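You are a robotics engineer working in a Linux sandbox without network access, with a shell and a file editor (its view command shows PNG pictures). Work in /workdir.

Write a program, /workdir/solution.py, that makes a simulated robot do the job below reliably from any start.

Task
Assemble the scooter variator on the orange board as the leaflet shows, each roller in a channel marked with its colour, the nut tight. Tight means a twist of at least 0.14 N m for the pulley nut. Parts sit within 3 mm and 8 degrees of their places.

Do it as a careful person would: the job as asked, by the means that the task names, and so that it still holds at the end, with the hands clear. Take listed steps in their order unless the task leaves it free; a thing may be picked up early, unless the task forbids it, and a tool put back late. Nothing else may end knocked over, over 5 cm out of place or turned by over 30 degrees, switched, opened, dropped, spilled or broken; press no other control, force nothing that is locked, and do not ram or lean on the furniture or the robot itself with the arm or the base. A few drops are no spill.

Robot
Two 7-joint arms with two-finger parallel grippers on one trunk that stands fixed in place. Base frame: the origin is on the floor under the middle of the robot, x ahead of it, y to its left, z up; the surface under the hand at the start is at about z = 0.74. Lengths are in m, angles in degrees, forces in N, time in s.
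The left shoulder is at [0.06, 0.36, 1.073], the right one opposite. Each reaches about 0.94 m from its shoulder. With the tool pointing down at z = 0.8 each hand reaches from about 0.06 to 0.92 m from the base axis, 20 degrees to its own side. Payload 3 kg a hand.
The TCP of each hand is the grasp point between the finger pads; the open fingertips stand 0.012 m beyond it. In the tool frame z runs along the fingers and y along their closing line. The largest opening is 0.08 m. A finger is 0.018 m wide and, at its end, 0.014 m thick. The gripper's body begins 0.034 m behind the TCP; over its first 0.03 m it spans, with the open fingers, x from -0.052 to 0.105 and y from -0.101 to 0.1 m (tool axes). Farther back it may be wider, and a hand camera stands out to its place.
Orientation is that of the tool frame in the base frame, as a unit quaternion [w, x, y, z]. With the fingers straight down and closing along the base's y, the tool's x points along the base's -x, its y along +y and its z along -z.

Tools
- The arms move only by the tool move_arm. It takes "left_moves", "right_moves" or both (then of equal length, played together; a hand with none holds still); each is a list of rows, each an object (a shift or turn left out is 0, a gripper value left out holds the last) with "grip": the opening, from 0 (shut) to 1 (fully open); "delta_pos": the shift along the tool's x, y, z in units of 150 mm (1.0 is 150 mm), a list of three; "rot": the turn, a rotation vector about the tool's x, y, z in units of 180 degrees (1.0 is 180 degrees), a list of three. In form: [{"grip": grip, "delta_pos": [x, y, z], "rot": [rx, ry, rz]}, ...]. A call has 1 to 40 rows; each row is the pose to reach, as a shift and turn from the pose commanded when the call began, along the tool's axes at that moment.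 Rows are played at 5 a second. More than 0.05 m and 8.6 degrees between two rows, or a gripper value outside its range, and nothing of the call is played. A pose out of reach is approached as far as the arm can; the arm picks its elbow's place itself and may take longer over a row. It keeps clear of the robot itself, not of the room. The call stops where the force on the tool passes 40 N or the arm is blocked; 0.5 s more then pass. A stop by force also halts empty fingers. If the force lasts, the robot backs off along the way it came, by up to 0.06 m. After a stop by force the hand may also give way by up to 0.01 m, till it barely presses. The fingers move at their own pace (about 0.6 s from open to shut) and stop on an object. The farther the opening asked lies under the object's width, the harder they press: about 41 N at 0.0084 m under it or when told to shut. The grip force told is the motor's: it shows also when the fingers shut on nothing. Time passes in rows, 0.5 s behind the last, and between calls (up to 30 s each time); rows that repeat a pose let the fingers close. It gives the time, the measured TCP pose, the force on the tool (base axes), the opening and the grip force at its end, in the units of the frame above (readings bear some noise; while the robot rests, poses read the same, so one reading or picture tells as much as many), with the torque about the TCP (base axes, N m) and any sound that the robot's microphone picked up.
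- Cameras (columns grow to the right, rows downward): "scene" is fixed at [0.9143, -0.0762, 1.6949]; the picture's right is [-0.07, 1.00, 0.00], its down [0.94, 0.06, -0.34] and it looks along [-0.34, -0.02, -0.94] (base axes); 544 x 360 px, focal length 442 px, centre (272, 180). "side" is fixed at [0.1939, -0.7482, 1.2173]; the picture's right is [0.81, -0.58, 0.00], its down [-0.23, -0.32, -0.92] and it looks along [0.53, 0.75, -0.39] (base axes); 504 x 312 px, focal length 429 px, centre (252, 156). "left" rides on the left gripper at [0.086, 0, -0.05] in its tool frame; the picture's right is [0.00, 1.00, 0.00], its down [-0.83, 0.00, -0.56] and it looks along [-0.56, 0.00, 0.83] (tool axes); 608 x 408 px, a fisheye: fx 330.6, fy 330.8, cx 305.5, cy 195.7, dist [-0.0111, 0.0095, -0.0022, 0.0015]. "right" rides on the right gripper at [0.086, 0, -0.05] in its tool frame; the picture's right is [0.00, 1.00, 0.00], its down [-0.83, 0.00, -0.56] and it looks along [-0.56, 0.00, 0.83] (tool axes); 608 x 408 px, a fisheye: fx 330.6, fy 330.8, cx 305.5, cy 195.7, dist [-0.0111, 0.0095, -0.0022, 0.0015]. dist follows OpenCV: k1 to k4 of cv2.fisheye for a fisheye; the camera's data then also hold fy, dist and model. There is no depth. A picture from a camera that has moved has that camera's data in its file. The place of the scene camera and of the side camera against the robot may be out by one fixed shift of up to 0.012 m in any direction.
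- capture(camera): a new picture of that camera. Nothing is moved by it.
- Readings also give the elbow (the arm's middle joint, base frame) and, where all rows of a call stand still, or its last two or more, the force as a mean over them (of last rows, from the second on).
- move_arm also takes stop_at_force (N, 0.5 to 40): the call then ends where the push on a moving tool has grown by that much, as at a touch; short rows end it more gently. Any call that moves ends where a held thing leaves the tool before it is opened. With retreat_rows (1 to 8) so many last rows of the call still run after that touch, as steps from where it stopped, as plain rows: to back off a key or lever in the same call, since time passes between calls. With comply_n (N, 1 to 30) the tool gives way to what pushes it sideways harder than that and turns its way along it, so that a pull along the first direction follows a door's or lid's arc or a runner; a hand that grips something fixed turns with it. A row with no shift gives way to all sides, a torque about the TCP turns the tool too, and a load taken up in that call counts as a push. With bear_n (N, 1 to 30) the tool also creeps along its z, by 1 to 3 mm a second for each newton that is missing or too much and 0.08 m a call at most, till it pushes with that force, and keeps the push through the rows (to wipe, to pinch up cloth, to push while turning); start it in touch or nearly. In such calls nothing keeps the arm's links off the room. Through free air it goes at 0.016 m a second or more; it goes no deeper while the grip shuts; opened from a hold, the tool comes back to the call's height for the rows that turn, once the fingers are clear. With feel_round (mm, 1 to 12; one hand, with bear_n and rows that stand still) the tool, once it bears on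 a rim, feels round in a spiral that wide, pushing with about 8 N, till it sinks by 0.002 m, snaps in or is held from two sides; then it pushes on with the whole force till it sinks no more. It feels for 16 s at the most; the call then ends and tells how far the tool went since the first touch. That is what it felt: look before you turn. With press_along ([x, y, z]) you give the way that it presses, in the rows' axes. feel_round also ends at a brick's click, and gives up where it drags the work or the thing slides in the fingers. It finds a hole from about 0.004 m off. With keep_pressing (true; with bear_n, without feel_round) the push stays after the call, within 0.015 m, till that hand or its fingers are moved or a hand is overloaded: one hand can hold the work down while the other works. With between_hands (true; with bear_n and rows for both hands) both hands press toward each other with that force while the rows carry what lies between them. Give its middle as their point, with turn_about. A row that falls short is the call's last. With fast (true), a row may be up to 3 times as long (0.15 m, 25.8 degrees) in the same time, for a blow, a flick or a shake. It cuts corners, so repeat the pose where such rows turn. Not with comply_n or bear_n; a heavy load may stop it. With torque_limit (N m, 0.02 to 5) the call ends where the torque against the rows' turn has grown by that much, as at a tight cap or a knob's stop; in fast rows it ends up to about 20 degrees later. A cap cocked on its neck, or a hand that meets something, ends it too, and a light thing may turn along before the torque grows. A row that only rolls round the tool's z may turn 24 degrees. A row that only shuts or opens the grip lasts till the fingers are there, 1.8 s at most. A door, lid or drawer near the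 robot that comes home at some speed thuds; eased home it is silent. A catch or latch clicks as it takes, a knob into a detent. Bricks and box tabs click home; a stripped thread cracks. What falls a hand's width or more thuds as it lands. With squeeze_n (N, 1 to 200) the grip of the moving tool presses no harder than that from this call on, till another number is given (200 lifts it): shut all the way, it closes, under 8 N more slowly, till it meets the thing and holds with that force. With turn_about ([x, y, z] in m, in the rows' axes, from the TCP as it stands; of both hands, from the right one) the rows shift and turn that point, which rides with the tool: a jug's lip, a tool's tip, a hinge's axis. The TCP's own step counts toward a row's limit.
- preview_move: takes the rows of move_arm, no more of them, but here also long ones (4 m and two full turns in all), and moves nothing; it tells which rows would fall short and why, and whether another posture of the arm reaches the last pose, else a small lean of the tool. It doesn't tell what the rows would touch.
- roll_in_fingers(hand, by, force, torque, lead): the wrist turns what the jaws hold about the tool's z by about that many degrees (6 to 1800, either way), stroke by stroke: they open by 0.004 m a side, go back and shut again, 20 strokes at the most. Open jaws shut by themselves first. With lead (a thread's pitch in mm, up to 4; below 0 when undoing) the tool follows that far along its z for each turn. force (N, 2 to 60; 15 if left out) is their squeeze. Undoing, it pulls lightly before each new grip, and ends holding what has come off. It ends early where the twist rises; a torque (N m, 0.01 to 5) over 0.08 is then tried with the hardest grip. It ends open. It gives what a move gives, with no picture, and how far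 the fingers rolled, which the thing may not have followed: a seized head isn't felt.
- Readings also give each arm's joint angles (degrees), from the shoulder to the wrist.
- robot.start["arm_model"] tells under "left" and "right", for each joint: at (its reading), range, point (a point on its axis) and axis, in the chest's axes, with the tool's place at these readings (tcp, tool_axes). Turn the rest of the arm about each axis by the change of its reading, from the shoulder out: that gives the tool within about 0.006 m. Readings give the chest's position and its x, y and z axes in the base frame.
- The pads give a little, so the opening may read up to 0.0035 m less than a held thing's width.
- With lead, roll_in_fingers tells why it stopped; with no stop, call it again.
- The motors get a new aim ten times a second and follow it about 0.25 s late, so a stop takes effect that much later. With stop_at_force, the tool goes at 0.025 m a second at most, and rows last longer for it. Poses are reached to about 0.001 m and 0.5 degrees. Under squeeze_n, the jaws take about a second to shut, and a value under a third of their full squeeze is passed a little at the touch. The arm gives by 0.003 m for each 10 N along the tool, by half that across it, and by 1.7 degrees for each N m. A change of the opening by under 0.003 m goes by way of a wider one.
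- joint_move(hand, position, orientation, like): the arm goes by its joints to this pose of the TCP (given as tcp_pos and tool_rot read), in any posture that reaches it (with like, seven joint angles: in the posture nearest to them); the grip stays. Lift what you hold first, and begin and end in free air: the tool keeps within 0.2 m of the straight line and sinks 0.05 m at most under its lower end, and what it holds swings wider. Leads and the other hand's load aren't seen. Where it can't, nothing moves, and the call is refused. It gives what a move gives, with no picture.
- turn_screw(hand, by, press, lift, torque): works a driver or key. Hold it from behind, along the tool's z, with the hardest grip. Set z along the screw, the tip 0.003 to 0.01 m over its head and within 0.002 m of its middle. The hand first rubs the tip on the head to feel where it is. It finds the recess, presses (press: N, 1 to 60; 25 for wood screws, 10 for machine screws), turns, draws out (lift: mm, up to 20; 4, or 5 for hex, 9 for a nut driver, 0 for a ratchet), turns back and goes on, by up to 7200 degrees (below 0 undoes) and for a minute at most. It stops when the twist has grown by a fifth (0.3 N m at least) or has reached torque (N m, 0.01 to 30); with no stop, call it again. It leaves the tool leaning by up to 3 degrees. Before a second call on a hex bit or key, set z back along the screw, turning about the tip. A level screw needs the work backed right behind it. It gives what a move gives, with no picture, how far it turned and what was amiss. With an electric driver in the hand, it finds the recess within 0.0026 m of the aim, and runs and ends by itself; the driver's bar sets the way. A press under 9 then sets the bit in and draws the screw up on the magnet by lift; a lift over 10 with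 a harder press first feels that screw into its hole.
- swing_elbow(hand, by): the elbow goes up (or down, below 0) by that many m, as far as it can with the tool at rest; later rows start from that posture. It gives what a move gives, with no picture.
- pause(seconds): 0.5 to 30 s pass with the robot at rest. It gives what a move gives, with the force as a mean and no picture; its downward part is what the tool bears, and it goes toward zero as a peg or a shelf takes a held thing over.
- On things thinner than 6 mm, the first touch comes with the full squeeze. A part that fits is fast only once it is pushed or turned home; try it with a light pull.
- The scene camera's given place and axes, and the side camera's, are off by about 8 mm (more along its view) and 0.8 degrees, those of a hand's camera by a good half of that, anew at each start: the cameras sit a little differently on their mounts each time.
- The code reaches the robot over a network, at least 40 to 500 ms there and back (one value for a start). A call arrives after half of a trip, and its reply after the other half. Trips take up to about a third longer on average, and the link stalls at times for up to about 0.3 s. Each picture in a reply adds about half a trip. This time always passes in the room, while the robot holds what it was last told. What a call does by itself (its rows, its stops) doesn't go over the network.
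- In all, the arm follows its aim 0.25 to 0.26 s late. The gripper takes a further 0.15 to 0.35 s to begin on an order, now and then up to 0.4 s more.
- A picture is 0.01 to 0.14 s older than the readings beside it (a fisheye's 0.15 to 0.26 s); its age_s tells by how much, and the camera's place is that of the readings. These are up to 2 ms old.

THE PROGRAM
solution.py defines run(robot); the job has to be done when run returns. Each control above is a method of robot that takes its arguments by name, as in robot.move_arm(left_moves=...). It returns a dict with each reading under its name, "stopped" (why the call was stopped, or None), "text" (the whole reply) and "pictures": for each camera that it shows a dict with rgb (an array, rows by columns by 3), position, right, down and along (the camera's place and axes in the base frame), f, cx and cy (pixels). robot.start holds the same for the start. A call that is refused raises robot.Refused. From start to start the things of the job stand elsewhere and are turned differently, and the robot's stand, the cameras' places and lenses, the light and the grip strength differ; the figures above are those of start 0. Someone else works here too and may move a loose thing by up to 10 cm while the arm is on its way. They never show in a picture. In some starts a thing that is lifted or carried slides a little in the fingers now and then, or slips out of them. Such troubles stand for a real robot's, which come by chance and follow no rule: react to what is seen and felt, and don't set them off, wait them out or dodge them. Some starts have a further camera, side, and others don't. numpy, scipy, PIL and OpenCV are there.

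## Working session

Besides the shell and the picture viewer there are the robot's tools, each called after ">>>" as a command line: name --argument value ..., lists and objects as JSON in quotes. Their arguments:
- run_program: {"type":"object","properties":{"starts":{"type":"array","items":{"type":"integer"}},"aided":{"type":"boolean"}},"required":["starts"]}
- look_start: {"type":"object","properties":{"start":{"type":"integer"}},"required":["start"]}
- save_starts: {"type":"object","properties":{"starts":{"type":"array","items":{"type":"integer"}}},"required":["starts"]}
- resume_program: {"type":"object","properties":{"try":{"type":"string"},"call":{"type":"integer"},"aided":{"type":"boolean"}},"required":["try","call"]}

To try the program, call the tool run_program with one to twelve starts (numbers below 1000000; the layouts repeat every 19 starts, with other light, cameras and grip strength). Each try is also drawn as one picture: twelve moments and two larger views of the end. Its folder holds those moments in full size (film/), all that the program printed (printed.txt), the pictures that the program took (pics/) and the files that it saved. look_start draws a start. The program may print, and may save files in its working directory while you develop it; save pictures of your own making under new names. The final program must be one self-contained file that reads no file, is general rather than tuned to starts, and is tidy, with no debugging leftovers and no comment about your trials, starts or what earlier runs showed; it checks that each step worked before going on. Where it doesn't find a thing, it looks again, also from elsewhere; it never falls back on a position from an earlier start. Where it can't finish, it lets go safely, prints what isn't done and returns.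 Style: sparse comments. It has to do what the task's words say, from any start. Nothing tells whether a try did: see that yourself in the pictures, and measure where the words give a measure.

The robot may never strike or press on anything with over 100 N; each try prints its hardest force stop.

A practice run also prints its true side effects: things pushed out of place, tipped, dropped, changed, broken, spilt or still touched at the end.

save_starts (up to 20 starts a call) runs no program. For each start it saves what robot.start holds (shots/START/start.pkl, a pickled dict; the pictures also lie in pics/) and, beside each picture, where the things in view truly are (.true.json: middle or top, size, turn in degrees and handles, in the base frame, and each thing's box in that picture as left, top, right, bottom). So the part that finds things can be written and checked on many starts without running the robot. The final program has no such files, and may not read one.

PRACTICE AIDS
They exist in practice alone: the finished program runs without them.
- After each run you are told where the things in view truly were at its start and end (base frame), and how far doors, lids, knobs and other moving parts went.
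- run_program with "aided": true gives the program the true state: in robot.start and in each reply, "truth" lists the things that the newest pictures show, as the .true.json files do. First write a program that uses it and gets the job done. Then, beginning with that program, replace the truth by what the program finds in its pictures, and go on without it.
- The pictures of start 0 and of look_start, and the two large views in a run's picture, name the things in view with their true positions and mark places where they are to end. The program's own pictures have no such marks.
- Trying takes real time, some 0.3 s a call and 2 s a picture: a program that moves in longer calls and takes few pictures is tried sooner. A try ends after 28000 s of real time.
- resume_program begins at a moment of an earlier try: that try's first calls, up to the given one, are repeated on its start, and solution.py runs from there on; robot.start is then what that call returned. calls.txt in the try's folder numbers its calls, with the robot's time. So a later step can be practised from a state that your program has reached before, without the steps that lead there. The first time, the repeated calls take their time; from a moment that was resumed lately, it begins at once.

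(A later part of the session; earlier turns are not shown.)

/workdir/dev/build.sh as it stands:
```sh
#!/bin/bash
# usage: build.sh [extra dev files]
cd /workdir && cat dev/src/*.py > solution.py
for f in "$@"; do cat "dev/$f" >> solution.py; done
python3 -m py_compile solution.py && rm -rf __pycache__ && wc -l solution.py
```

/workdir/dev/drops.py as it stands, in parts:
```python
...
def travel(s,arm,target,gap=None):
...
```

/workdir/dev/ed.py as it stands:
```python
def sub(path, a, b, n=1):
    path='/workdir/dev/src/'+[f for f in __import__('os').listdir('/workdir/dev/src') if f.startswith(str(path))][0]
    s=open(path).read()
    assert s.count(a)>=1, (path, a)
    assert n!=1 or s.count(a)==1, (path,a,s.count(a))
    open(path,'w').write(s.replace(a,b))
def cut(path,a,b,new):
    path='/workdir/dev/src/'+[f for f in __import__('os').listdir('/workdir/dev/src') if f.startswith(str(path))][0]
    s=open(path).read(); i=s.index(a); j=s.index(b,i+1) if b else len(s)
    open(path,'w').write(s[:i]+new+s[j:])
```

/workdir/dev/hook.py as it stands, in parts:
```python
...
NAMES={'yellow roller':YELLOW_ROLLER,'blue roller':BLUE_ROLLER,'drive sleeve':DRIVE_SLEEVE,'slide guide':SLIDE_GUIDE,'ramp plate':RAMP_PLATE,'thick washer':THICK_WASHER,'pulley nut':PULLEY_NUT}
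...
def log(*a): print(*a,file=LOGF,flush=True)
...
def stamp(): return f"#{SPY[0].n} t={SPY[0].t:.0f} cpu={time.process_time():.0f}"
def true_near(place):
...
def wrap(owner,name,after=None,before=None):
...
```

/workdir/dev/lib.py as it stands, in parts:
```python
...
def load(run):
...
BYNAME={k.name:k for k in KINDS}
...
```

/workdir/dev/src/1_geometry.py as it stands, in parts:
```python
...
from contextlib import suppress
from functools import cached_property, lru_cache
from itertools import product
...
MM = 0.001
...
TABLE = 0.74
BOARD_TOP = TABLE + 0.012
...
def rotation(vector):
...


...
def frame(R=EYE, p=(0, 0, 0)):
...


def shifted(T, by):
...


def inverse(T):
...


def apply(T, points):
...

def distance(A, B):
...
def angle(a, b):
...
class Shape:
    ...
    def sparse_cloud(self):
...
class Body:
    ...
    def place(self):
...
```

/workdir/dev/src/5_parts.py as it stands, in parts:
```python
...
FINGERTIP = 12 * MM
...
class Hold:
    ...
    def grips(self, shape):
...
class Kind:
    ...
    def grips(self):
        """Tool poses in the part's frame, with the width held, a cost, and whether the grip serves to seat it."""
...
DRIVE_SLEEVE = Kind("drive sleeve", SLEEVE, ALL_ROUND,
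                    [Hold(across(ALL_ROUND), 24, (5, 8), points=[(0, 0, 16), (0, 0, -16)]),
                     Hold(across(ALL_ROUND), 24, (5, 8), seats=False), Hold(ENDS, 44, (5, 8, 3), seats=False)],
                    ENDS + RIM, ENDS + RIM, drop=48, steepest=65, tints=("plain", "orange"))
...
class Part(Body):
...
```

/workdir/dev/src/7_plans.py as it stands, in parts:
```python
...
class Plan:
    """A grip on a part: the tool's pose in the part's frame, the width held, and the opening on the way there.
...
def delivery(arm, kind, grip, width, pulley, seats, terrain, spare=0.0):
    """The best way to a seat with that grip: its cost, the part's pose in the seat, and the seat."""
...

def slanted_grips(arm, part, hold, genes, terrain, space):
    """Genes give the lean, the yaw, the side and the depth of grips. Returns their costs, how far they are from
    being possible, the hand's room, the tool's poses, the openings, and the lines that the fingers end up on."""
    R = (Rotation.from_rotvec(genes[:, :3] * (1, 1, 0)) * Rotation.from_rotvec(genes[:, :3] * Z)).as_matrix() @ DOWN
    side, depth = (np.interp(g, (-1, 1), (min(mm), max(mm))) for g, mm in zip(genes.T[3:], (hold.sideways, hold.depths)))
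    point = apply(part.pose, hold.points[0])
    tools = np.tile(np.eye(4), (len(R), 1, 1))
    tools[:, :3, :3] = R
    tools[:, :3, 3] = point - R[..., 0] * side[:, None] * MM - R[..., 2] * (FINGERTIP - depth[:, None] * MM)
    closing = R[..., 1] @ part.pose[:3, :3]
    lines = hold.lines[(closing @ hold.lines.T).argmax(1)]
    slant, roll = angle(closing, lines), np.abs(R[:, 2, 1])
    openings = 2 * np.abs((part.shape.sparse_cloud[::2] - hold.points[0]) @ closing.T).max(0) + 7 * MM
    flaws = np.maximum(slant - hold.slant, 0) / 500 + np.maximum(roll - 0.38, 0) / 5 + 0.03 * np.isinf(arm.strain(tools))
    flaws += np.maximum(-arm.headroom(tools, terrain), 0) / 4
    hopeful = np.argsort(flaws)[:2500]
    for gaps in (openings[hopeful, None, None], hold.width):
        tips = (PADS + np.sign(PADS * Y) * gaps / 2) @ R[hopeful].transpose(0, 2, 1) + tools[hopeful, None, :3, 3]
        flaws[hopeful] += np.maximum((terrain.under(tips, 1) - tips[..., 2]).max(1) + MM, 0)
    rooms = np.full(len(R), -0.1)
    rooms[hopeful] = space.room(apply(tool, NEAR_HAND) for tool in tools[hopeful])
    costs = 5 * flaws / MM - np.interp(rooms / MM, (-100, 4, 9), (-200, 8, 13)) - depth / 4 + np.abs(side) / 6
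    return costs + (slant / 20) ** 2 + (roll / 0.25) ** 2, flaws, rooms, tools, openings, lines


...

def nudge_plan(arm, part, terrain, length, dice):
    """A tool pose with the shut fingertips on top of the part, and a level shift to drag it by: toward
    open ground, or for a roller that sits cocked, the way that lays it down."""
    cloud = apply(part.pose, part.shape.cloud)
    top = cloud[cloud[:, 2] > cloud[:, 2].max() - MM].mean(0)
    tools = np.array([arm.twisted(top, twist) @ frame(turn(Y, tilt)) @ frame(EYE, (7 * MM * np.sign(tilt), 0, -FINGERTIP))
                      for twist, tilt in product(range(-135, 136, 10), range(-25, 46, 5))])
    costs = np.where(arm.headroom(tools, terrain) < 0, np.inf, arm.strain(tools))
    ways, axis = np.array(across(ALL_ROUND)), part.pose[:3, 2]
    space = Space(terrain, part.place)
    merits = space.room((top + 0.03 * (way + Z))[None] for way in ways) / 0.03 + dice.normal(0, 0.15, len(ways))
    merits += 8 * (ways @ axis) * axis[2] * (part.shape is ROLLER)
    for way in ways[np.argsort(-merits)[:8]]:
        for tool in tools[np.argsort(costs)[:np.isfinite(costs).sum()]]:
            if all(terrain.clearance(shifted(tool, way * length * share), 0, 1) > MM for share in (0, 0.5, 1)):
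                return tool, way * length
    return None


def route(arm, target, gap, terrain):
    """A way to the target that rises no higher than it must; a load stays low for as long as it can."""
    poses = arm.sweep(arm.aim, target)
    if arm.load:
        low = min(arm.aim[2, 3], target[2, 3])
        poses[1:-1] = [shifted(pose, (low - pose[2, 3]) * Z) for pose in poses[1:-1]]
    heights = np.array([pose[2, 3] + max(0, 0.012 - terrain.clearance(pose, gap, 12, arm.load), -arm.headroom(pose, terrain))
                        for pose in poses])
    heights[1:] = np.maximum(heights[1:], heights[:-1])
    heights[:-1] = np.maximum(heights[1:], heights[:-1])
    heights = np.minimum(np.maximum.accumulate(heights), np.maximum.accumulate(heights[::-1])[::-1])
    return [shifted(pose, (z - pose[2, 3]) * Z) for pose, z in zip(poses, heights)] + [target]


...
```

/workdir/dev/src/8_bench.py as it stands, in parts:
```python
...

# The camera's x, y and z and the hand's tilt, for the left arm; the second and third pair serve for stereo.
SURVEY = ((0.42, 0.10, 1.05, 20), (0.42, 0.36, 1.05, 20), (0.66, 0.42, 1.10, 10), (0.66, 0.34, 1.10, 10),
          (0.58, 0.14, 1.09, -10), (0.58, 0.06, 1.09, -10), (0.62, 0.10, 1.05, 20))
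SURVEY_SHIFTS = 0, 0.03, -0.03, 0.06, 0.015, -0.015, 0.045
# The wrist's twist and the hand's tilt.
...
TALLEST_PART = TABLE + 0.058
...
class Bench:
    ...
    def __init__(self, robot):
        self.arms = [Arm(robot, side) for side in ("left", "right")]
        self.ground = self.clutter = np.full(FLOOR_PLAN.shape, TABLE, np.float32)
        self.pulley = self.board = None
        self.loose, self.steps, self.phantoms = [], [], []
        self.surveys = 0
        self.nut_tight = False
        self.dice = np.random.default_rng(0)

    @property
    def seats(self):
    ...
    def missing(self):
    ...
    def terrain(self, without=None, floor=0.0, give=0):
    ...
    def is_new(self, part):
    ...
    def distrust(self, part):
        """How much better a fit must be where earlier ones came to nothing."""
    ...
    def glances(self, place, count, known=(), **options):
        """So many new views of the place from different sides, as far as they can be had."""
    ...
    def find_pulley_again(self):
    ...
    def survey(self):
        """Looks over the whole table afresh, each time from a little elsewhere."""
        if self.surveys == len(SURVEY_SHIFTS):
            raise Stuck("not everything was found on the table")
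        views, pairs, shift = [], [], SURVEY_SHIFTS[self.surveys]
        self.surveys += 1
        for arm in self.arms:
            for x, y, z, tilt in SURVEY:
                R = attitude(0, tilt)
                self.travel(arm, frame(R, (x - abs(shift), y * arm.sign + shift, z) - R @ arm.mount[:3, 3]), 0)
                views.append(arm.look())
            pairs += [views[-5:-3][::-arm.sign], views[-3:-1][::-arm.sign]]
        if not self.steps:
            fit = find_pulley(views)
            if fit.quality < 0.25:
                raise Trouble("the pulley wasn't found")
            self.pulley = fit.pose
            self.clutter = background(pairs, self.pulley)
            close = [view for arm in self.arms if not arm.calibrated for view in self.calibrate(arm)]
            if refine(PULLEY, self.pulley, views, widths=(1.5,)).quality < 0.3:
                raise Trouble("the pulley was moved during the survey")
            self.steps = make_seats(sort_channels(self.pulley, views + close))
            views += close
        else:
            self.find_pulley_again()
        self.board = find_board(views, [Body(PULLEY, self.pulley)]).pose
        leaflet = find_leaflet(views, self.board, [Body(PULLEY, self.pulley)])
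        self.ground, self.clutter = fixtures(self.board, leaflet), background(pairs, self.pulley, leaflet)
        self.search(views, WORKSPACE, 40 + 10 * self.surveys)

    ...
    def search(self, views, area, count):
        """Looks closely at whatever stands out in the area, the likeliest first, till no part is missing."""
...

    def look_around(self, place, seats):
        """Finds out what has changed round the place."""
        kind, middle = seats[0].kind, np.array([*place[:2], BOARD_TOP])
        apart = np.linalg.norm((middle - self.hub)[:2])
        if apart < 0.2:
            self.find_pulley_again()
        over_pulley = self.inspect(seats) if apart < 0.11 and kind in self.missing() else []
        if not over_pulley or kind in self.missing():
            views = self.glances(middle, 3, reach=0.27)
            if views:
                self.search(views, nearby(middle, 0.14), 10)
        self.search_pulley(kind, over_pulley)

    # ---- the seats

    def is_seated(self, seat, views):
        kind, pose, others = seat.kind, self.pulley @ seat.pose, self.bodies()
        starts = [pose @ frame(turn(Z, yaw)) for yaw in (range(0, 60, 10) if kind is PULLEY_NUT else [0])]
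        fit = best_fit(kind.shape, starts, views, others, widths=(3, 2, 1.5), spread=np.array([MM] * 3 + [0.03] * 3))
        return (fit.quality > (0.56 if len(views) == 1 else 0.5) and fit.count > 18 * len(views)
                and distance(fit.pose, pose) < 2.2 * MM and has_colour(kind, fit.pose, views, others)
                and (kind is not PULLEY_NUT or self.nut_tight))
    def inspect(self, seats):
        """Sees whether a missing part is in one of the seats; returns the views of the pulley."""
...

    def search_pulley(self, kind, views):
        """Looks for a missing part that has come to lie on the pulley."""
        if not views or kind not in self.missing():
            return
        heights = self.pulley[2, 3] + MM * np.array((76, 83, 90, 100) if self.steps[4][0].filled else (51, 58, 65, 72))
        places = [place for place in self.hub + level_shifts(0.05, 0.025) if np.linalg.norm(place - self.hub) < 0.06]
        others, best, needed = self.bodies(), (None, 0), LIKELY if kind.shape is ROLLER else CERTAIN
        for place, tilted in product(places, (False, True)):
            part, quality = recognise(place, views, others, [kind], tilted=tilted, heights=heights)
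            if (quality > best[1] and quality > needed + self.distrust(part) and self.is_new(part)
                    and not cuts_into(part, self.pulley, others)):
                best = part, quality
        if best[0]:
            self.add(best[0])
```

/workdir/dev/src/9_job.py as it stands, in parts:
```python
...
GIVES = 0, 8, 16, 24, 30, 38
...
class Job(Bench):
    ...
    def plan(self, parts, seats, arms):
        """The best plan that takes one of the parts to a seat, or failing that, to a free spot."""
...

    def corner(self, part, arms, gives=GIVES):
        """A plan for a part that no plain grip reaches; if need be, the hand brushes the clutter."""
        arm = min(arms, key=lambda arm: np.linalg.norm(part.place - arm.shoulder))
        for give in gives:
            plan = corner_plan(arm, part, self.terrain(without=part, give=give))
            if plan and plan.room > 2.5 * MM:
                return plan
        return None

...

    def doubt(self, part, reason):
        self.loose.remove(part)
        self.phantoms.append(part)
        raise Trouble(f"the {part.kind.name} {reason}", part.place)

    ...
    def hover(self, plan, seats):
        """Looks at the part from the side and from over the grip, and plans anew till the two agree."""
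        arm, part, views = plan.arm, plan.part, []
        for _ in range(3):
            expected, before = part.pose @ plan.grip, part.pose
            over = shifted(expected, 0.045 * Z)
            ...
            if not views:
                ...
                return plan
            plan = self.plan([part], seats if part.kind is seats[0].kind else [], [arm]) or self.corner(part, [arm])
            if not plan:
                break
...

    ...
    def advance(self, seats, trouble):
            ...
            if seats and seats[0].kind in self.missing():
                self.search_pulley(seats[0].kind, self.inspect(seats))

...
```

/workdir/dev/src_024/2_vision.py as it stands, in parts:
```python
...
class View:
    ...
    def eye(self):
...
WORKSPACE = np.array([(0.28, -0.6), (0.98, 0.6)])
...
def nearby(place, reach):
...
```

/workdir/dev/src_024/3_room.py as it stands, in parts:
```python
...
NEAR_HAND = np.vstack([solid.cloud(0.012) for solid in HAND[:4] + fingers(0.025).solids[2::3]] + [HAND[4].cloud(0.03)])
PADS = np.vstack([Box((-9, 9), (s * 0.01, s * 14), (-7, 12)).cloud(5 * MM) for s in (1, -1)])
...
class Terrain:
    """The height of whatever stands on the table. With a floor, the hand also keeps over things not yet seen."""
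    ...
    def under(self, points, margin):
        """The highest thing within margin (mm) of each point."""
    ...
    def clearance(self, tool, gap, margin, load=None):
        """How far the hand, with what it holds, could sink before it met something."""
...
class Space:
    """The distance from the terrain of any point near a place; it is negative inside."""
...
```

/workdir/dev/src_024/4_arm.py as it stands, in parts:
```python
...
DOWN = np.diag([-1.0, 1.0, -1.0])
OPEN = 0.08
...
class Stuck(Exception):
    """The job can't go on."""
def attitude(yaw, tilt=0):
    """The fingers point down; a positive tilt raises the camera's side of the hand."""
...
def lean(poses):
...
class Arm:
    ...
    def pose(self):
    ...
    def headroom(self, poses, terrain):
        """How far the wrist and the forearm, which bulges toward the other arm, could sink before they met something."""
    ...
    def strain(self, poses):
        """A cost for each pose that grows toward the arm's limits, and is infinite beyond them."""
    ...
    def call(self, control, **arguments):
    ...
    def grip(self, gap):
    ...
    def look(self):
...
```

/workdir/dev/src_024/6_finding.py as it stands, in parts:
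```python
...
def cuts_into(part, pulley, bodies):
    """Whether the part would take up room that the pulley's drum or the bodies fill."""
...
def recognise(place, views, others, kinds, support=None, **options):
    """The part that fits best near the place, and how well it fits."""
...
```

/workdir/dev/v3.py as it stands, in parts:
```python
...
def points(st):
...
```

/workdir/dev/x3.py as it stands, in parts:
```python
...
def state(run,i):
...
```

View /workdir/pics/a.png

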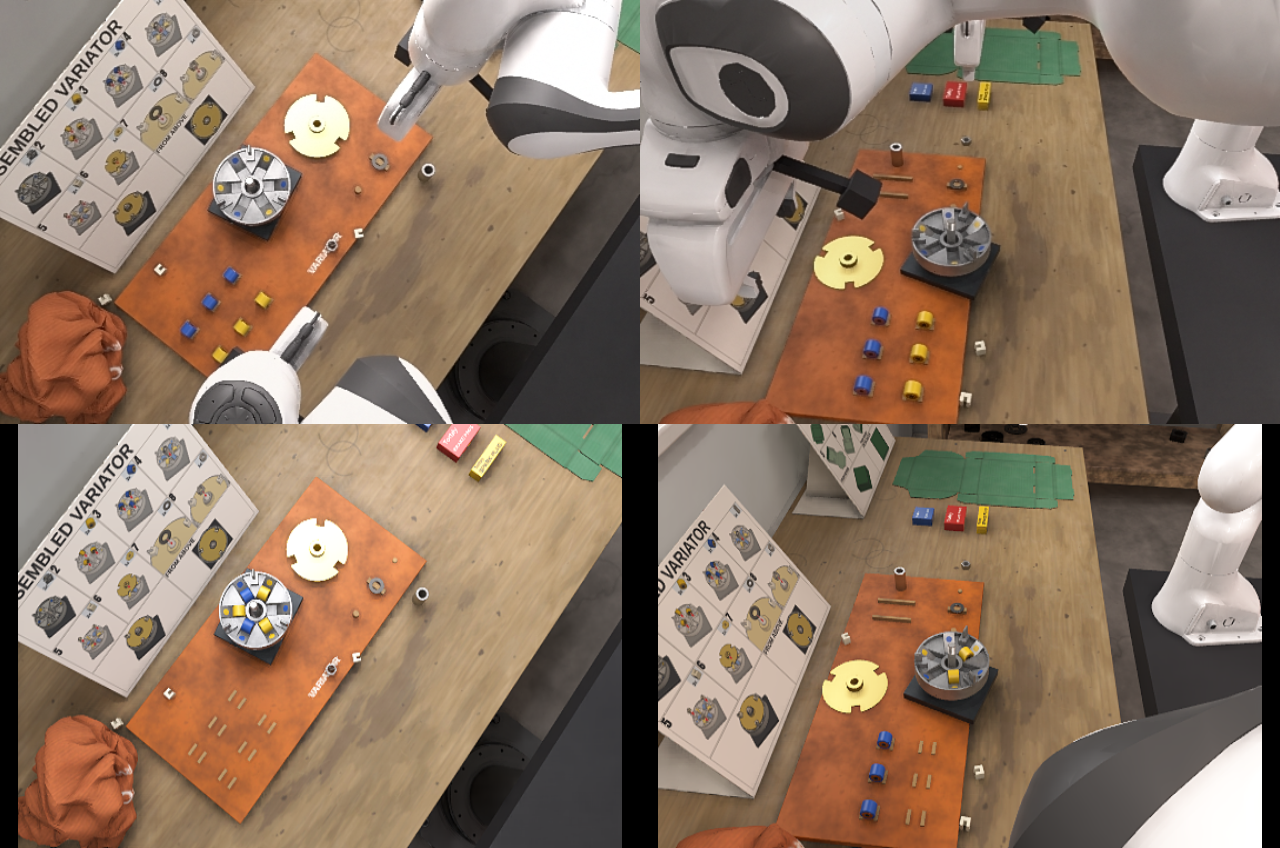

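```bash
cd /workdir/dev; sed -n 95,168p src/1_geometry.py; python3 - <<'E'
from ed import *
cut(7,"def slanted_grips","def nudge_plan",'''def slanted_grips(hold, part, R, genes):
    """Grips of that hold with the tool's axes R; genes give their side and depth. Returns their costs, how far they
    are from being possible, the TCP's places, the widths held, the openings, and the lines that the fingers end up on."""
    side, depth = (np.interp(g, (-1, 1), (min(mm), max(mm))) for g, mm in zip(genes.T, (hold.sideways, hold.depths)))
    places = apply(part.pose, hold.points[0]) - R[..., 0] * side[:, None] * MM - R[..., 2] * (FINGERTIP - depth[:, None] * MM)
    closing = R[..., 1] @ part.pose[:3, :3]
    lines = hold.lines[(closing @ hold.lines.T).argmax(1)]
    slant = angle(closing, lines)
    openings = 2 * np.abs((part.shape.sparse_cloud[::2] - hold.points[0]) @ closing.T).max(0) + 7 * MM
    costs = (slant / 20) ** 2 - depth / 4 + np.abs(side) / 6
    return costs, np.maximum(slant - hold.slant, 0) / 500, places, np.full(len(R), hold.width), openings, lines


def pinch(cloud, side, depth):
    """Pads that reach so deep over a cloud in the tool's axes: how likely it is to slide or turn out of them,
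    the TCP's place, the width held and the opening."""
    x, y, z = cloud
    tip = z.min() + depth
    inset = np.minimum(9 * MM - np.abs(x - side), tip - z)
    near, held, firm = (inset > by * MM for by in (-2, 0, 2.5))
    if not firm.any():
        return 3, side, 0, tip - FINGERTIP, OPEN, OPEN
    low, high = y[held].min(), y[held].max()
    slope = max(high - y[firm].max(), y[firm].min() - low) / (2.5 * MM)
    apart = cloud[:, held & (y > high - MM / 2)].mean(1) - cloud[:, held & (y < low + MM / 2)].mean(1)
    middle = (y[near].min() + y[near].max()) / 2
    risk = np.hypot(slope, 1.5 * np.hypot(apart[0], apart[2]) / (apart[1] + MM))
    return risk, side, middle, tip - FINGERTIP, high - low, np.ptp(y[near]) + 4 * MM


def pinches(part, R, genes):
    """Like slanted_grips, with the ends of the pads on whatever of the part stands out."""
    cloud = (part.shape.cloud[::1 + len(part.shape.cloud) // 3000] @ part.pose[:3, :3].T).T
    sides, depths = np.clip(genes[:, 0], -1, 1) * 0.012, np.interp(genes[:, 1], (-1, 1), (4 * MM, 14 * MM))
    risks, *offset, widths, openings = np.transpose([pinch(axes.T @ cloud, *at) for axes, *at in zip(R, sides, depths)])
    places = part.place + np.einsum("nij,jn->ni", R, offset)
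    return 8 * risks - depths / MM / 2, np.maximum(risks - 0.8, 0) / 200, places, widths, openings, R[..., 1] @ part.pose[:3, :3]


def weigh_grips(arm, part, family, genes, terrain, space):
    """Genes give the lean, the yaw, the side and the depth of grips. Returns their costs, how far they are
    from being possible, the hand's room, the tool's poses, and the rest of what the family tells."""
    R = (Rotation.from_rotvec(genes[:, :3] * (1, 1, 0)) * Rotation.from_rotvec(genes[:, :3] * Z)).as_matrix() @ DOWN
    costs, flaws, places, widths, openings, lines = family(part, R, genes[:, 3:])
    tools = np.tile(np.eye(4), (len(R), 1, 1))
    tools[:, :3, :3], tools[:, :3, 3] = R, places
    roll = np.abs(R[:, 2, 1])
    flaws += np.maximum(roll - 0.38, 0) / 5 + 0.03 * np.isinf(arm.strain(tools)) + np.maximum(-arm.headroom(tools, terrain), 0) / 4
    hopeful = np.argsort(flaws)[:2500]
    for gaps in (openings, widths):
        tips = (PADS + np.sign(PADS * Y) * gaps[hopeful, None, None] / 2) @ R[hopeful].transpose(0, 2, 1) + places[hopeful, None]
        flaws[hopeful] += np.maximum((terrain.under(tips, 1) - tips[..., 2]).max(1) + MM, 0)
    rooms = np.full(len(R), -0.1)
    rooms[hopeful] = space.room(apply(tool, NEAR_HAND) for tool in tools[hopeful])
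    costs += 5 * flaws / MM - np.interp(rooms / MM, (-100, 4, 9), (-200, 8, 13)) + (roll / 0.25) ** 2
    return costs, flaws, rooms, tools, widths, openings, lines


def corner_plan(arm, part, terrain, families):
    """For a part in a tight corner: breeds grips of any yaw and lean toward the one that leaves the hand most room."""
    space, dice, plans = Space(terrain, part.place), np.random.default_rng(len(arm.failures)), []
    for family in families:
        genes = dice.uniform(-1, 1, (15000, 5)) * (0.75, 0.75, np.pi, 1, 1)
        costs, brood = weigh_grips(arm, part, family, genes, terrain, space)[0], 1
        for generation, kept in enumerate((120, 100, 70, 50, 30, 20, 12, 8, 5, 3)):
            best = costs.reshape(-1, brood).argmin(1) + np.arange(0, len(costs), brood)
            brood = 600 // kept
            changes = dice.normal(0, 0.78 ** generation, (kept, brood, 5)) * (0.1, 0.1, 0.15, 0.7, 0.7)
            changes[:, 0] = 0
            genes = (genes[best[np.argsort(costs[best])[:kept]], None] + changes).reshape(-1, 5)
            costs, *facts = weigh_grips(arm, part, family, genes, terrain, space)
        flaw, room, tool, width, opening, closing = (fact[costs.argmin()] for fact in facts)
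        if DEBUG: print('   ',arm.side,f'flaw {flaw*1000:.2f} room {room*1000:.1f} cost {costs.min():.1f} lean {lean(tool):.0f} w {width*1000:.1f} o {opening*1000:.1f}',apply(inverse(tool),part.place)*1000, pinch(tool[:3,:3].T@(apply(part.pose,part.shape.cloud)-part.place).T,np.clip(genes[costs.argmin(),3],-1,1)*.012,np.interp(genes[costs.argmin(),4],(-1,1),(.004,.014)))[0],genes[costs.argmin(),3:])
        if flaw < 0.3 * MM and room > 2.5 * MM:
            plans.append(Plan(costs.min(), arm, part, inverse(part.pose) @ tool, width, opening, closing, room))
    return min(plans, key=lambda plan: plan.cost, default=None)


''')
E
cat > z6.py <<'E'
from x3 import *
import lib,re
lib.DEBUG=True
rv=lambda r,p: frame(rotation(np.radians(r)),np.array(p)*MM)
def cases():
    for run in ('024_start78','024_start85','024_start89','024_start87','025_start96','025_start97','025_start99','025_start104','025_start101'):
        L=open(f'/workdir/runs/{run}/log.txt').read().split('\n'); seen=[]
        for i,l in enumerate(L):
            if l.startswith('NUDGE') or ('no room' in l and '024' in run):
                a=next(x for x in L[i::-1] if x.startswith('  ADD')); v=int(re.search(r'v(\d+)',next(x for x in L[i::-1] if x.startswith('  refit_pulley'))).group(1))
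                m=re.match(r'  ADD (.*?) \[(.*?)\] r\[(.*?)\]',a); P=rv(np.array(m.group(3).split(),float),np.array(m.group(2).split(),float))
                if not any(distance(P,q)<.0025 and abs(P[:3,2]@q[:3,2])>.95 for q in seen): seen.append(P); yield run,v+1,BYNAME[m.group(1)],P
if __name__=='__main__':
  for n,(run,v,k,P) in enumerate(cases()):
    if n%2!=int(sys.argv[1]): continue
    b=state(run,v); p=Part(k,P); b.loose=[q for q in b.loose if distance(q.pose,P)>.01]+[p]; t=time.time()
    print(run,k.name,apply(inverse(b.pulley),p.place)*1000,f'axis {angle(P[:3,2],Z):.0f}')
    for a in b.arms: corner_plan(a,p,b.terrain(without=p),[pinches])
    print(f'    {time.time()-t:.0f}s',flush=True)
E
(timeout 570 python3 z6.py 0 > z6_0.txt 2>&1 &) ; timeout 570 python3 z6.py 1; sleep 20; cat z6_0.txt
```

```text
        self.inner, self.outer, self.bottom, self.top = inner * MM, outer * MM, bottom * MM, top * MM

    def blocks(self, points, eye, grow):
        (x, y, z), (dx, dy, dz) = points.T, (eye - points).T + 1e-13
        a, b = (self.bottom - grow - z) / dz, (self.top + grow - z) / dz
        near, far = np.maximum(np.minimum(a, b), 0), np.minimum(np.maximum(a, b), 1)
        closest = np.minimum(np.maximum(-(x * dx + y * dy) / (dx * dx + dy * dy), near), far)
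        least, first, last = (np.hypot(x + dx * t, y + dy * t) for t in (closest, near, far))
        return (near < far) & (least < self.outer + grow) & (np.maximum(first, last) > self.inner - grow)

    def cloud(self, step):
        rings = [(r, z) for r in span(self.inner, self.outer, step) for z in (self.bottom, self.top)]
        rings += [(self.outer, z) for z in span(self.bottom, self.top, step)]
        angles = [span(0, 2 * np.pi, step / max(r, step)) for r, _ in rings]
        return np.vstack([np.c_[r * np.cos(a), r * np.sin(a), np.full(len(a), z)]
                          for (r, z), a in zip(rings, angles)])


class Box:
    def __init__(self, xs, ys, zs, yaw=0):
        self.low, self.high = np.sort(np.array([xs, ys, zs], float), axis=1).T * MM
        self.R = turn(Z, yaw)

    def blocks(self, points, eye, grow):
        p, d = self.R.T @ points.T, self.R.T @ (eye - points).T + 1e-13
        a, b = (self.low[:, None] - grow - p) / d, (self.high[:, None] + grow - p) / d
        return np.minimum(a, b).max(0, initial=0) < np.maximum(a, b).min(0, initial=1)

    def cloud(self, step):
        axes = [span(low, high, step) for low, high in zip(self.low, self.high)]
        faces = [grid(*[a[[0, -1]] if i == k else a for i, a in enumerate(axes)]) for k in range(3)]
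        return np.vstack(faces) @ self.R.T


class Rider:
    """A shape that rides on another one and hides some of it."""

    def __init__(self, shape, pose):
        self.shape, self.pose = shape, pose

    def blocks(self, points, eye, grow):
        return self.shape.hides(self.pose, points, eye, grow)

    def cloud(self, step):
        return apply(self.pose, np.vstack([solid.cloud(step) for solid in self.shape.solids]))


def line(a, b, step=2.5):
    """Edge samples as rows of (point, tangent)."""
    a, b = np.array(a, float), np.array(b, float)
    n = max(2, round(np.linalg.norm(b - a) / step))
    s = (np.arange(n)[:, None] + 0.75) / (n + 0.5)
    return np.hstack([(a + (b - a) * s) * MM, np.tile(unit(b - a), (n, 1))])


def circle(r, z, step=2.5):
    a = np.linspace(0, 2 * np.pi, round(2 * np.pi * r / step), endpoint=False)
    return np.c_[r * MM * np.cos(a), r * MM * np.sin(a), np.full(len(a), z * MM), -np.sin(a), np.cos(a), 0 * a]


def polygon(corners, z, step=2.5):
    return np.vstack([line((*a, z), (*b, z), step) for a, b in zip(corners, corners[1:] + corners[:1])])


def prism(corners, bottom, top):
    uprights = [line((*c, bottom), (*c, top)) for c in corners]
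    return np.vstack([polygon(corners, bottom), polygon(corners, top)] + uprights)


def placed(edges, T):
    return np.hstack([apply(T, edges[:, :3]), edges[:, 3:] @ T[:3, :3].T])


def around(edges, yaws):
024_start85 blue roller [  1.96 -32.05  66.29] axis 41
    left flaw 0.00 room 9.1 cost -13.9 lean 12 w 25.6 o 30.9 [-3.   -0.28 14.  ] 0.5637643265947389 [0.25 0.6 ]
    right flaw 0.00 room 10.8 cost -13.9 lean 12 w 25.6 o 31.0 [-1.42 -0.26 13.95] 0.6127094908139447 [0.12 0.61]
    23s
024_start87 nut [ 72.45 -34.08   5.77] axis 180
    left flaw 0.00 room 9.0 cost -16.2 lean 28 w 19.1 o 23.1 [-5.13  0.   14.66] 0.05828471592376171 [ 0.43 -0.35]
    right flaw 0.00 room 17.2 cost -16.0 lean 43 w 19.0 o 23.3 [ 1.55  0.05 15.92] 0.11924208973567539 [-0.13 -0.31]
    25s
025_start96 blue roller [35.72 20.21 71.29] axis 41
    left flaw 0.00 room 12.7 cost -18.1 lean 14 w 23.1 o 27.4 [ 8.4  -0.05 11.13] 0.17679111373856382 [-0.7   1.38]
    right flaw 0.00 room 15.8 cost -18.0 lean 11 w 23.2 o 27.6 [-7.74  0.08 11.64] 0.19492074117540345 [0.65 1.24]
    28s
025_start96 blue roller [38.7  21.16 70.72] axis 42
    left flaw 0.00 room 10.7 cost -19.3 lean 14 w 23.0 o 27.1 [-6.68  0.04 11.13] 0.053163801089334294 [0.56 1.02]
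    right flaw 0.00 room 11.2 cost -19.3 lean 14 w 23.0 o 27.1 [ 6.65 -0.04 11.18] 0.05225229542050525 [-0.55  2.07]
    29s
025_start97 yellow roller [-1.02 30.91 65.51] axis 40
    left flaw 0.00 room 9.4 cost -18.7 lean 21 w 28.0 o 32.0 [-4.29  0.01 11.99] 0.15884951471268383 [0.36 1.74]
    right flaw 0.00 room 9.0 cost -18.6 lean 14 w 27.8 o 31.9 [ 3.33 -0.02 11.93] 0.2774948300845666 [-0.28  2.11]
    20s
025_start99 yellow roller [ 0.65 30.74 66.46] axis 39
    left flaw 0.00 room 9.1 cost -17.4 lean 7 w 27.9 o 31.9 [-1.33 -0.01 11.86] 0.29915086835421095 [0.11 1.25]
    right flaw 0.00 room 9.4 cost -17.1 lean 8 w 27.9 o 31.9 [-3.11 -0.   11.78] 0.3430957921072057 [0.26 1.97]
    29s
025_start101 slide guide [ 26.93 -78.37   7.59] axis 91
    left flaw 0.00 room 4.7 cost -6.5 lean 21 w 15.6 o 20.5 [-9.72 -1.83 15.44] 0.532723688609176 [ 0.81 -0.52]
    right flaw 0.00 room -2.2 cost -1.6 lean 11 w 13.8 o 18.0 [-12.     0.42   6.66] 0.10987981164447194 [1.87 1.32]
    21s
024_start78 blue roller [-1.13 47.13 74.06] axis 52
    left flaw 0.00 room 10.1 cost -18.8 lean 5 w 27.8 o 31.9 [ 1.19  0.02 11.99] 0.15949882240445282 [-0.1  1.8]
    right flaw 0.00 room 11.2 cost -18.8 lean 9 w 27.8 o 32.0 [-4.18 -0.01 11.96] 0.17614295212902314 [0.35 1.94]
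    28s
024_start89 blue roller [28.87 15.93 65.62] axis 36
    left flaw 0.00 room 14.6 cost -15.1 lean 22 w 24.0 o 28.9 [ 8.25  0.81 15.05] 0.3281546124351156 [-0.69  0.33]
    right flaw 0.00 room 9.6 cost -15.2 lean 16 w 23.8 o 28.4 [-5.67 -0.87 15.47] 0.2717312910713542 [0.47 0.17]
    27s
025_start96 blue roller [29.56 16.75 68.41] axis 90
    left flaw 0.00 room 8.8 cost -14.5 lean 14 w 27.0 o 31.9 [ 6.16 -0.02 15.07] 0.535259791197264 [-0.51  0.06]
    right flaw 0.00 room 8.8 cost -16.0 lean 41 w 18.6 o 22.9 [12.   -0.76 15.6 ] 0.17810513608061335 [-1.13 -0.04]
    29s
025_start96 blue roller [25.19 14.56 67.41] axis 91
    left flaw 0.00 room 9.0 cost -13.3 lean 20 w 22.4 o 27.6 [ 7.57 -0.04 14.46] 0.6496479618094532 [-0.63  0.27]
    right flaw 0.00 room 9.1 cost -13.9 lean 11 w 26.9 o 31.8 [ 3.81 -0.07 14.28] 0.35720665110768157 [-0.32  0.15]
    23s
025_start96 blue roller [33.33 17.87 69.08] axis 66
    left flaw 0.00 room 11.5 cost -16.2 lean 18 w 27.5 o 32.0 [ 0.25  0.   13.46] 0.33827023353536867 [-0.02  0.67]
    right flaw 0.00 room 9.3 cost -17.6 lean 38 w 19.8 o 26.2 [-12.    -1.47  12.26] 0.324704780997434 [2.34 0.8 ]
    22s
025_start99 yellow roller [ 1.36 33.43 66.89] axis 45
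    left flaw 0.00 room 9.1 cost -17.6 lean 2 w 27.9 o 31.9 [ 2.44 -0.01 11.87] 0.29773663761899694 [-0.2   1.63]
    right flaw 0.00 room 9.2 cost -17.6 lean 2 w 27.9 o 31.9 [-0.83  0.01 11.87] 0.29911253638223284 [0.07 1.54]
    18s
025_start104 yellow roller [ 1.71 31.26 66.21] axis 47
    left flaw 0.00 room 9.0 cost -18.1 lean 5 w 27.9 o 31.9 [-0.71  0.   11.89] 0.23500075650444976 [0.06 1.96]
    right flaw 0.00 room 9.2 cost -17.6 lean 4 w 27.9 o 31.9 [-1.15 -0.01 11.86] 0.30035899592015947 [0.1  1.62]
    24s
```

```bash
cd /workdir/dev; python3 - <<'E'
from ed import *
import re
p='/workdir/dev/src/7_plans.py'; s=open(p).read(); s=re.sub(r'        if DEBUG:.*\n','',s); open(p,'w').write(s)
cut(7,"def nudge_plan","def route(arm","")
sub(1,"from functools import cached_property, lru_cache","from functools import cached_property, lru_cache, partial")
sub(8,"        self.dice = np.random.default_rng(0)\n","")
cut(9,"    def corner(self","    def doubt(self",'''    def corner(self, part, arms, gives=GIVES, pinching=False):
        """A plan for a part that no plain grip reaches; if need be, the hand brushes the clutter."""
        arms = sorted(arms, key=lambda arm: np.linalg.norm(part.place - arm.shoulder))
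        holds = [hold for hold in part.kind.holds if not hold.seats] or part.kind.holds
        families = [pinches] if pinching else [partial(slanted_grips, hold) for hold in holds]
        hemmed_in = Terrain(self.clutter, []).under(part.place, 150) > TABLE
        plans = (corner_plan(arm, part, self.terrain(without=part, give=give), families)
                 for give in gives if hemmed_in or not give for arm in arms[:1 + pinching])
        return next(filter(None, plans), None)

    def choose(self, seats):
        """A plan for the next part of this step, or for a neighbour that is in its way."""
        parts = [part for part in self.loose if part.kind is seats[0].kind]
        parts = [part for part in parts if np.linalg.norm(part.place - self.hub) < 0.07] or parts
        plan = self.plan(parts, seats, self.arms)
        for part in parts:
            plan = plan or self.corner(part, self.arms, GIVES[:1])
        for part, other in sorted(product(parts, self.loose), key=lambda pair: distance(pair[0].pose, pair[1].pose)):
            if other not in parts and distance(part.pose, other.pose) < 0.07 + other.shape.radius and part.place[2] < TALLEST_PART:
                plan = plan or self.plan([other], [], self.arms)
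        for part in parts:
            plan = plan or self.corner(part, self.arms, GIVES[1:]) or self.corner(part, self.arms, GIVES[::2], pinching=True)
        if not plan:
            self.doubt(parts[0], "lies where there is no room to grip it")
        return plan

''')
sub(9,'''            plan = self.plan([part], seats if part.kind is seats[0].kind else [], [arm]) or self.corner(part, [arm])
''','''            plan = (self.plan([part], seats if part.kind is seats[0].kind else [], [arm]) or self.corner(part, [arm])
                    or self.corner(part, [arm], GIVES[::2], pinching=True))
''')
cut(8,"    def look_around(self","    # ---- the seats",'''    def look_around(self, place, seats):
        """Finds out what has changed round the place, first where a lost part most likely lies."""
        kind, middle = seats[0].kind, np.array([*place[:2], BOARD_TOP])
        apart = np.linalg.norm((middle - self.hub)[:2])
        if apart < 0.2:
            self.find_pulley_again()
        over_pulley = self.inspect(seats) if apart < 0.11 and kind in self.missing() else []
        if apart < 0.06:
            self.search_pulley(kind, over_pulley, place)
        if not over_pulley or kind in self.missing():
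            views = self.glances(middle, 3, reach=0.27)
            if views:
                self.search(views, nearby(middle, 0.14), 10)
        if apart >= 0.06:
            self.search_pulley(kind, over_pulley, place)

''')
sub(8,'''    def search_pulley(self, kind, views):
        """Looks for a missing part that has come to lie on the pulley."""''','''    def search_pulley(self, kind, views, near):
        """Looks for a missing part that has come to lie on the pulley."""''')
sub(8,'''        for place, tilted in product(places, (False, True)):
            part, quality = recognise(place, views, others, [kind], tilted=tilted, heights=heights)
            if (quality > best[1] and quality > needed + self.distrust(part) and self.is_new(part)
                    and not cuts_into(part, self.pulley, others)):
                best = part, quality
''','''        for place in sorted(places, key=lambda place: np.linalg.norm(place - near)):
            for tilted in (False, True):
                part, quality = recognise(place, views, others, [kind], tilted=tilted, heights=heights)
                if (quality > best[1] and quality > needed + self.distrust(part) and self.is_new(part)
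                        and not cuts_into(part, self.pulley, others)):
                    best = part, quality
            if best[1] > needed + 0.15:
                break
''')
sub(9,"self.search_pulley(seats[0].kind, self.inspect(seats))","self.search_pulley(seats[0].kind, self.inspect(seats), self.hub)")
cut(8,"# The camera's x, y and z","SURVEY_SHIFTS",'''# The camera's x, y and z and the hand's tilt, for the left arm; two values of y serve for stereo.
SURVEY = ((0.42, [0.10], 1.05, 20), (0.42, [0.36], 1.05, 20), (0.66, [0.42, 0.34], 1.10, 10),
          (0.58, [0.14, 0.06], 1.09, -10), (0.62, [0.10], 1.05, 20))
OUTSKIRTS = (0.42, [0.62], 1.05, 20), (0.55, [0.68, 0.60], 1.10, 10)
''')
cut(8,'''        """Looks over the whole table afresh''',"        if not self.steps:",'''        """Looks over the table afresh, each time from a little elsewhere, and farther out for a part that can roll."""
        if self.surveys == len(SURVEY_SHIFTS):
            raise Stuck("not everything was found on the table")
        views, pairs, shift = [], [], SURVEY_SHIFTS[self.surveys]
        wide = any(kind.round for kind in self.missing())
        self.surveys += 1
        for arm, (x, ys, z, tilt) in product(self.arms, SURVEY[:2] + OUTSKIRTS * wide + SURVEY[2:]):
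            R = attitude(0, tilt)
            for y in ys:
                self.travel(arm, frame(R, (x - abs(shift), y * arm.sign + shift, z) - R @ arm.mount[:3, 3]), 0)
                views.append(arm.look())
            if len(ys) == 2:
                pairs.append(views[-2:][::-arm.sign])
''')
sub(8,"self.search(views, WORKSPACE, 40 + 10 * self.surveys)","self.search(views, WORKSPACE * (1, 1.3 if wide else 1), 40 + 10 * self.surveys)")
s=open('hook.py').read()
s=re.sub(r"wrap\(Job,'nudge'.*\n","wrap(Job,'corner',lambda p,s,part,arms,gives=GIVES,pinching=False: log('  corner',stamp(),gives,pinching,apply(inverse(s.pulley),part.place)*1000,p and (p.arm.side,round(p.room*1000,1),inverse(p.grip)[:3,3]*1000),true_near(part.place)))\n",s)
open('hook.py','w').write(s)
E
cat > drops2.py <<'E'

CAP_T,CAP_N=2000,18
DROP={'n':0}
def _drop(s,arm,seats):
    r=DROP.setdefault('r',np.random.default_rng(int(abs(s.arms[0].robot.start['pictures']['scene']['rgb'].astype(int).sum()))))
    seat=seats[r.integers(len(seats))]; load=arm.load; DROP['n']+=1
    p=(s.pulley@seat.pose)[:3,3]+s.pulley[:3,:3]@seat.pose[:3,2]*r.choice([-1,1])*r.uniform(.002,.009)+r.uniform(.028,.055)*Z+r.normal(0,.004,3)*(1,1,0)
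    t=shifted(arm.aim,p-(arm.aim@load.pose)[:3,3])
    if not arm.regrip:
        _,goal,_=delivery(arm,load.kind,inverse(load.pose),arm.gap,s.pulley,[seat],s.terrain())
        if goal is not None: t=s.pulley@goal@inverse(load.pose); t=shifted(t,p-(t@load.pose)[:3,3])
    t=shifted(t,max(0,.004-s.terrain().clearance(t,arm.gap+.008,2,load))*Z)
    s.travel(arm,t); arm.call('pause',seconds=2)
    log('FORCED DROP',stamp(),load.kind.name,(inverse(s.pulley)@arm.pose@load.pose)[:3,3]*1000)
    arm.load=None; arm.grip(arm.gap+.008); arm.load=load; arm.regrip=False; arm.grip(0)
_deliver=Job.deliver
def deliver(s,arm,seats):
    n=sum(q.filled for q in s.seats)
    if arm.load.kind is seats[0].kind and (n>=1 and DROP['n']<2 or 3<=n<6 and DROP['n']<2*n-1): _drop(s,arm,seats)
    _deliver(s,arm,seats)
Job.deliver=deliver
_adv2=Job.advance
def advance2(s,seats,*a):
    if seats and seats[0].kind is DRIVE_SLEEVE: raise Stuck('DEV DONE')
    _adv2(s,seats,*a)
Job.advance=advance2
def _after(r,s,place,seats):
    k=seats[0].kind
    log('  AFTER',stamp(),'missing',{k.name:n for k,n in s.missing().items()},[((apply(inverse(s.pulley),np.array(t['centre']))*1000).round().tolist(),t.get('tilt')) for t in SPY[0].truth or [] if NAMES.get(t['name']) is k])
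wrap(Bench,'look_around',_after)
E
./build.sh hook.py drops2.py
```

```text
2274 solution.py
```

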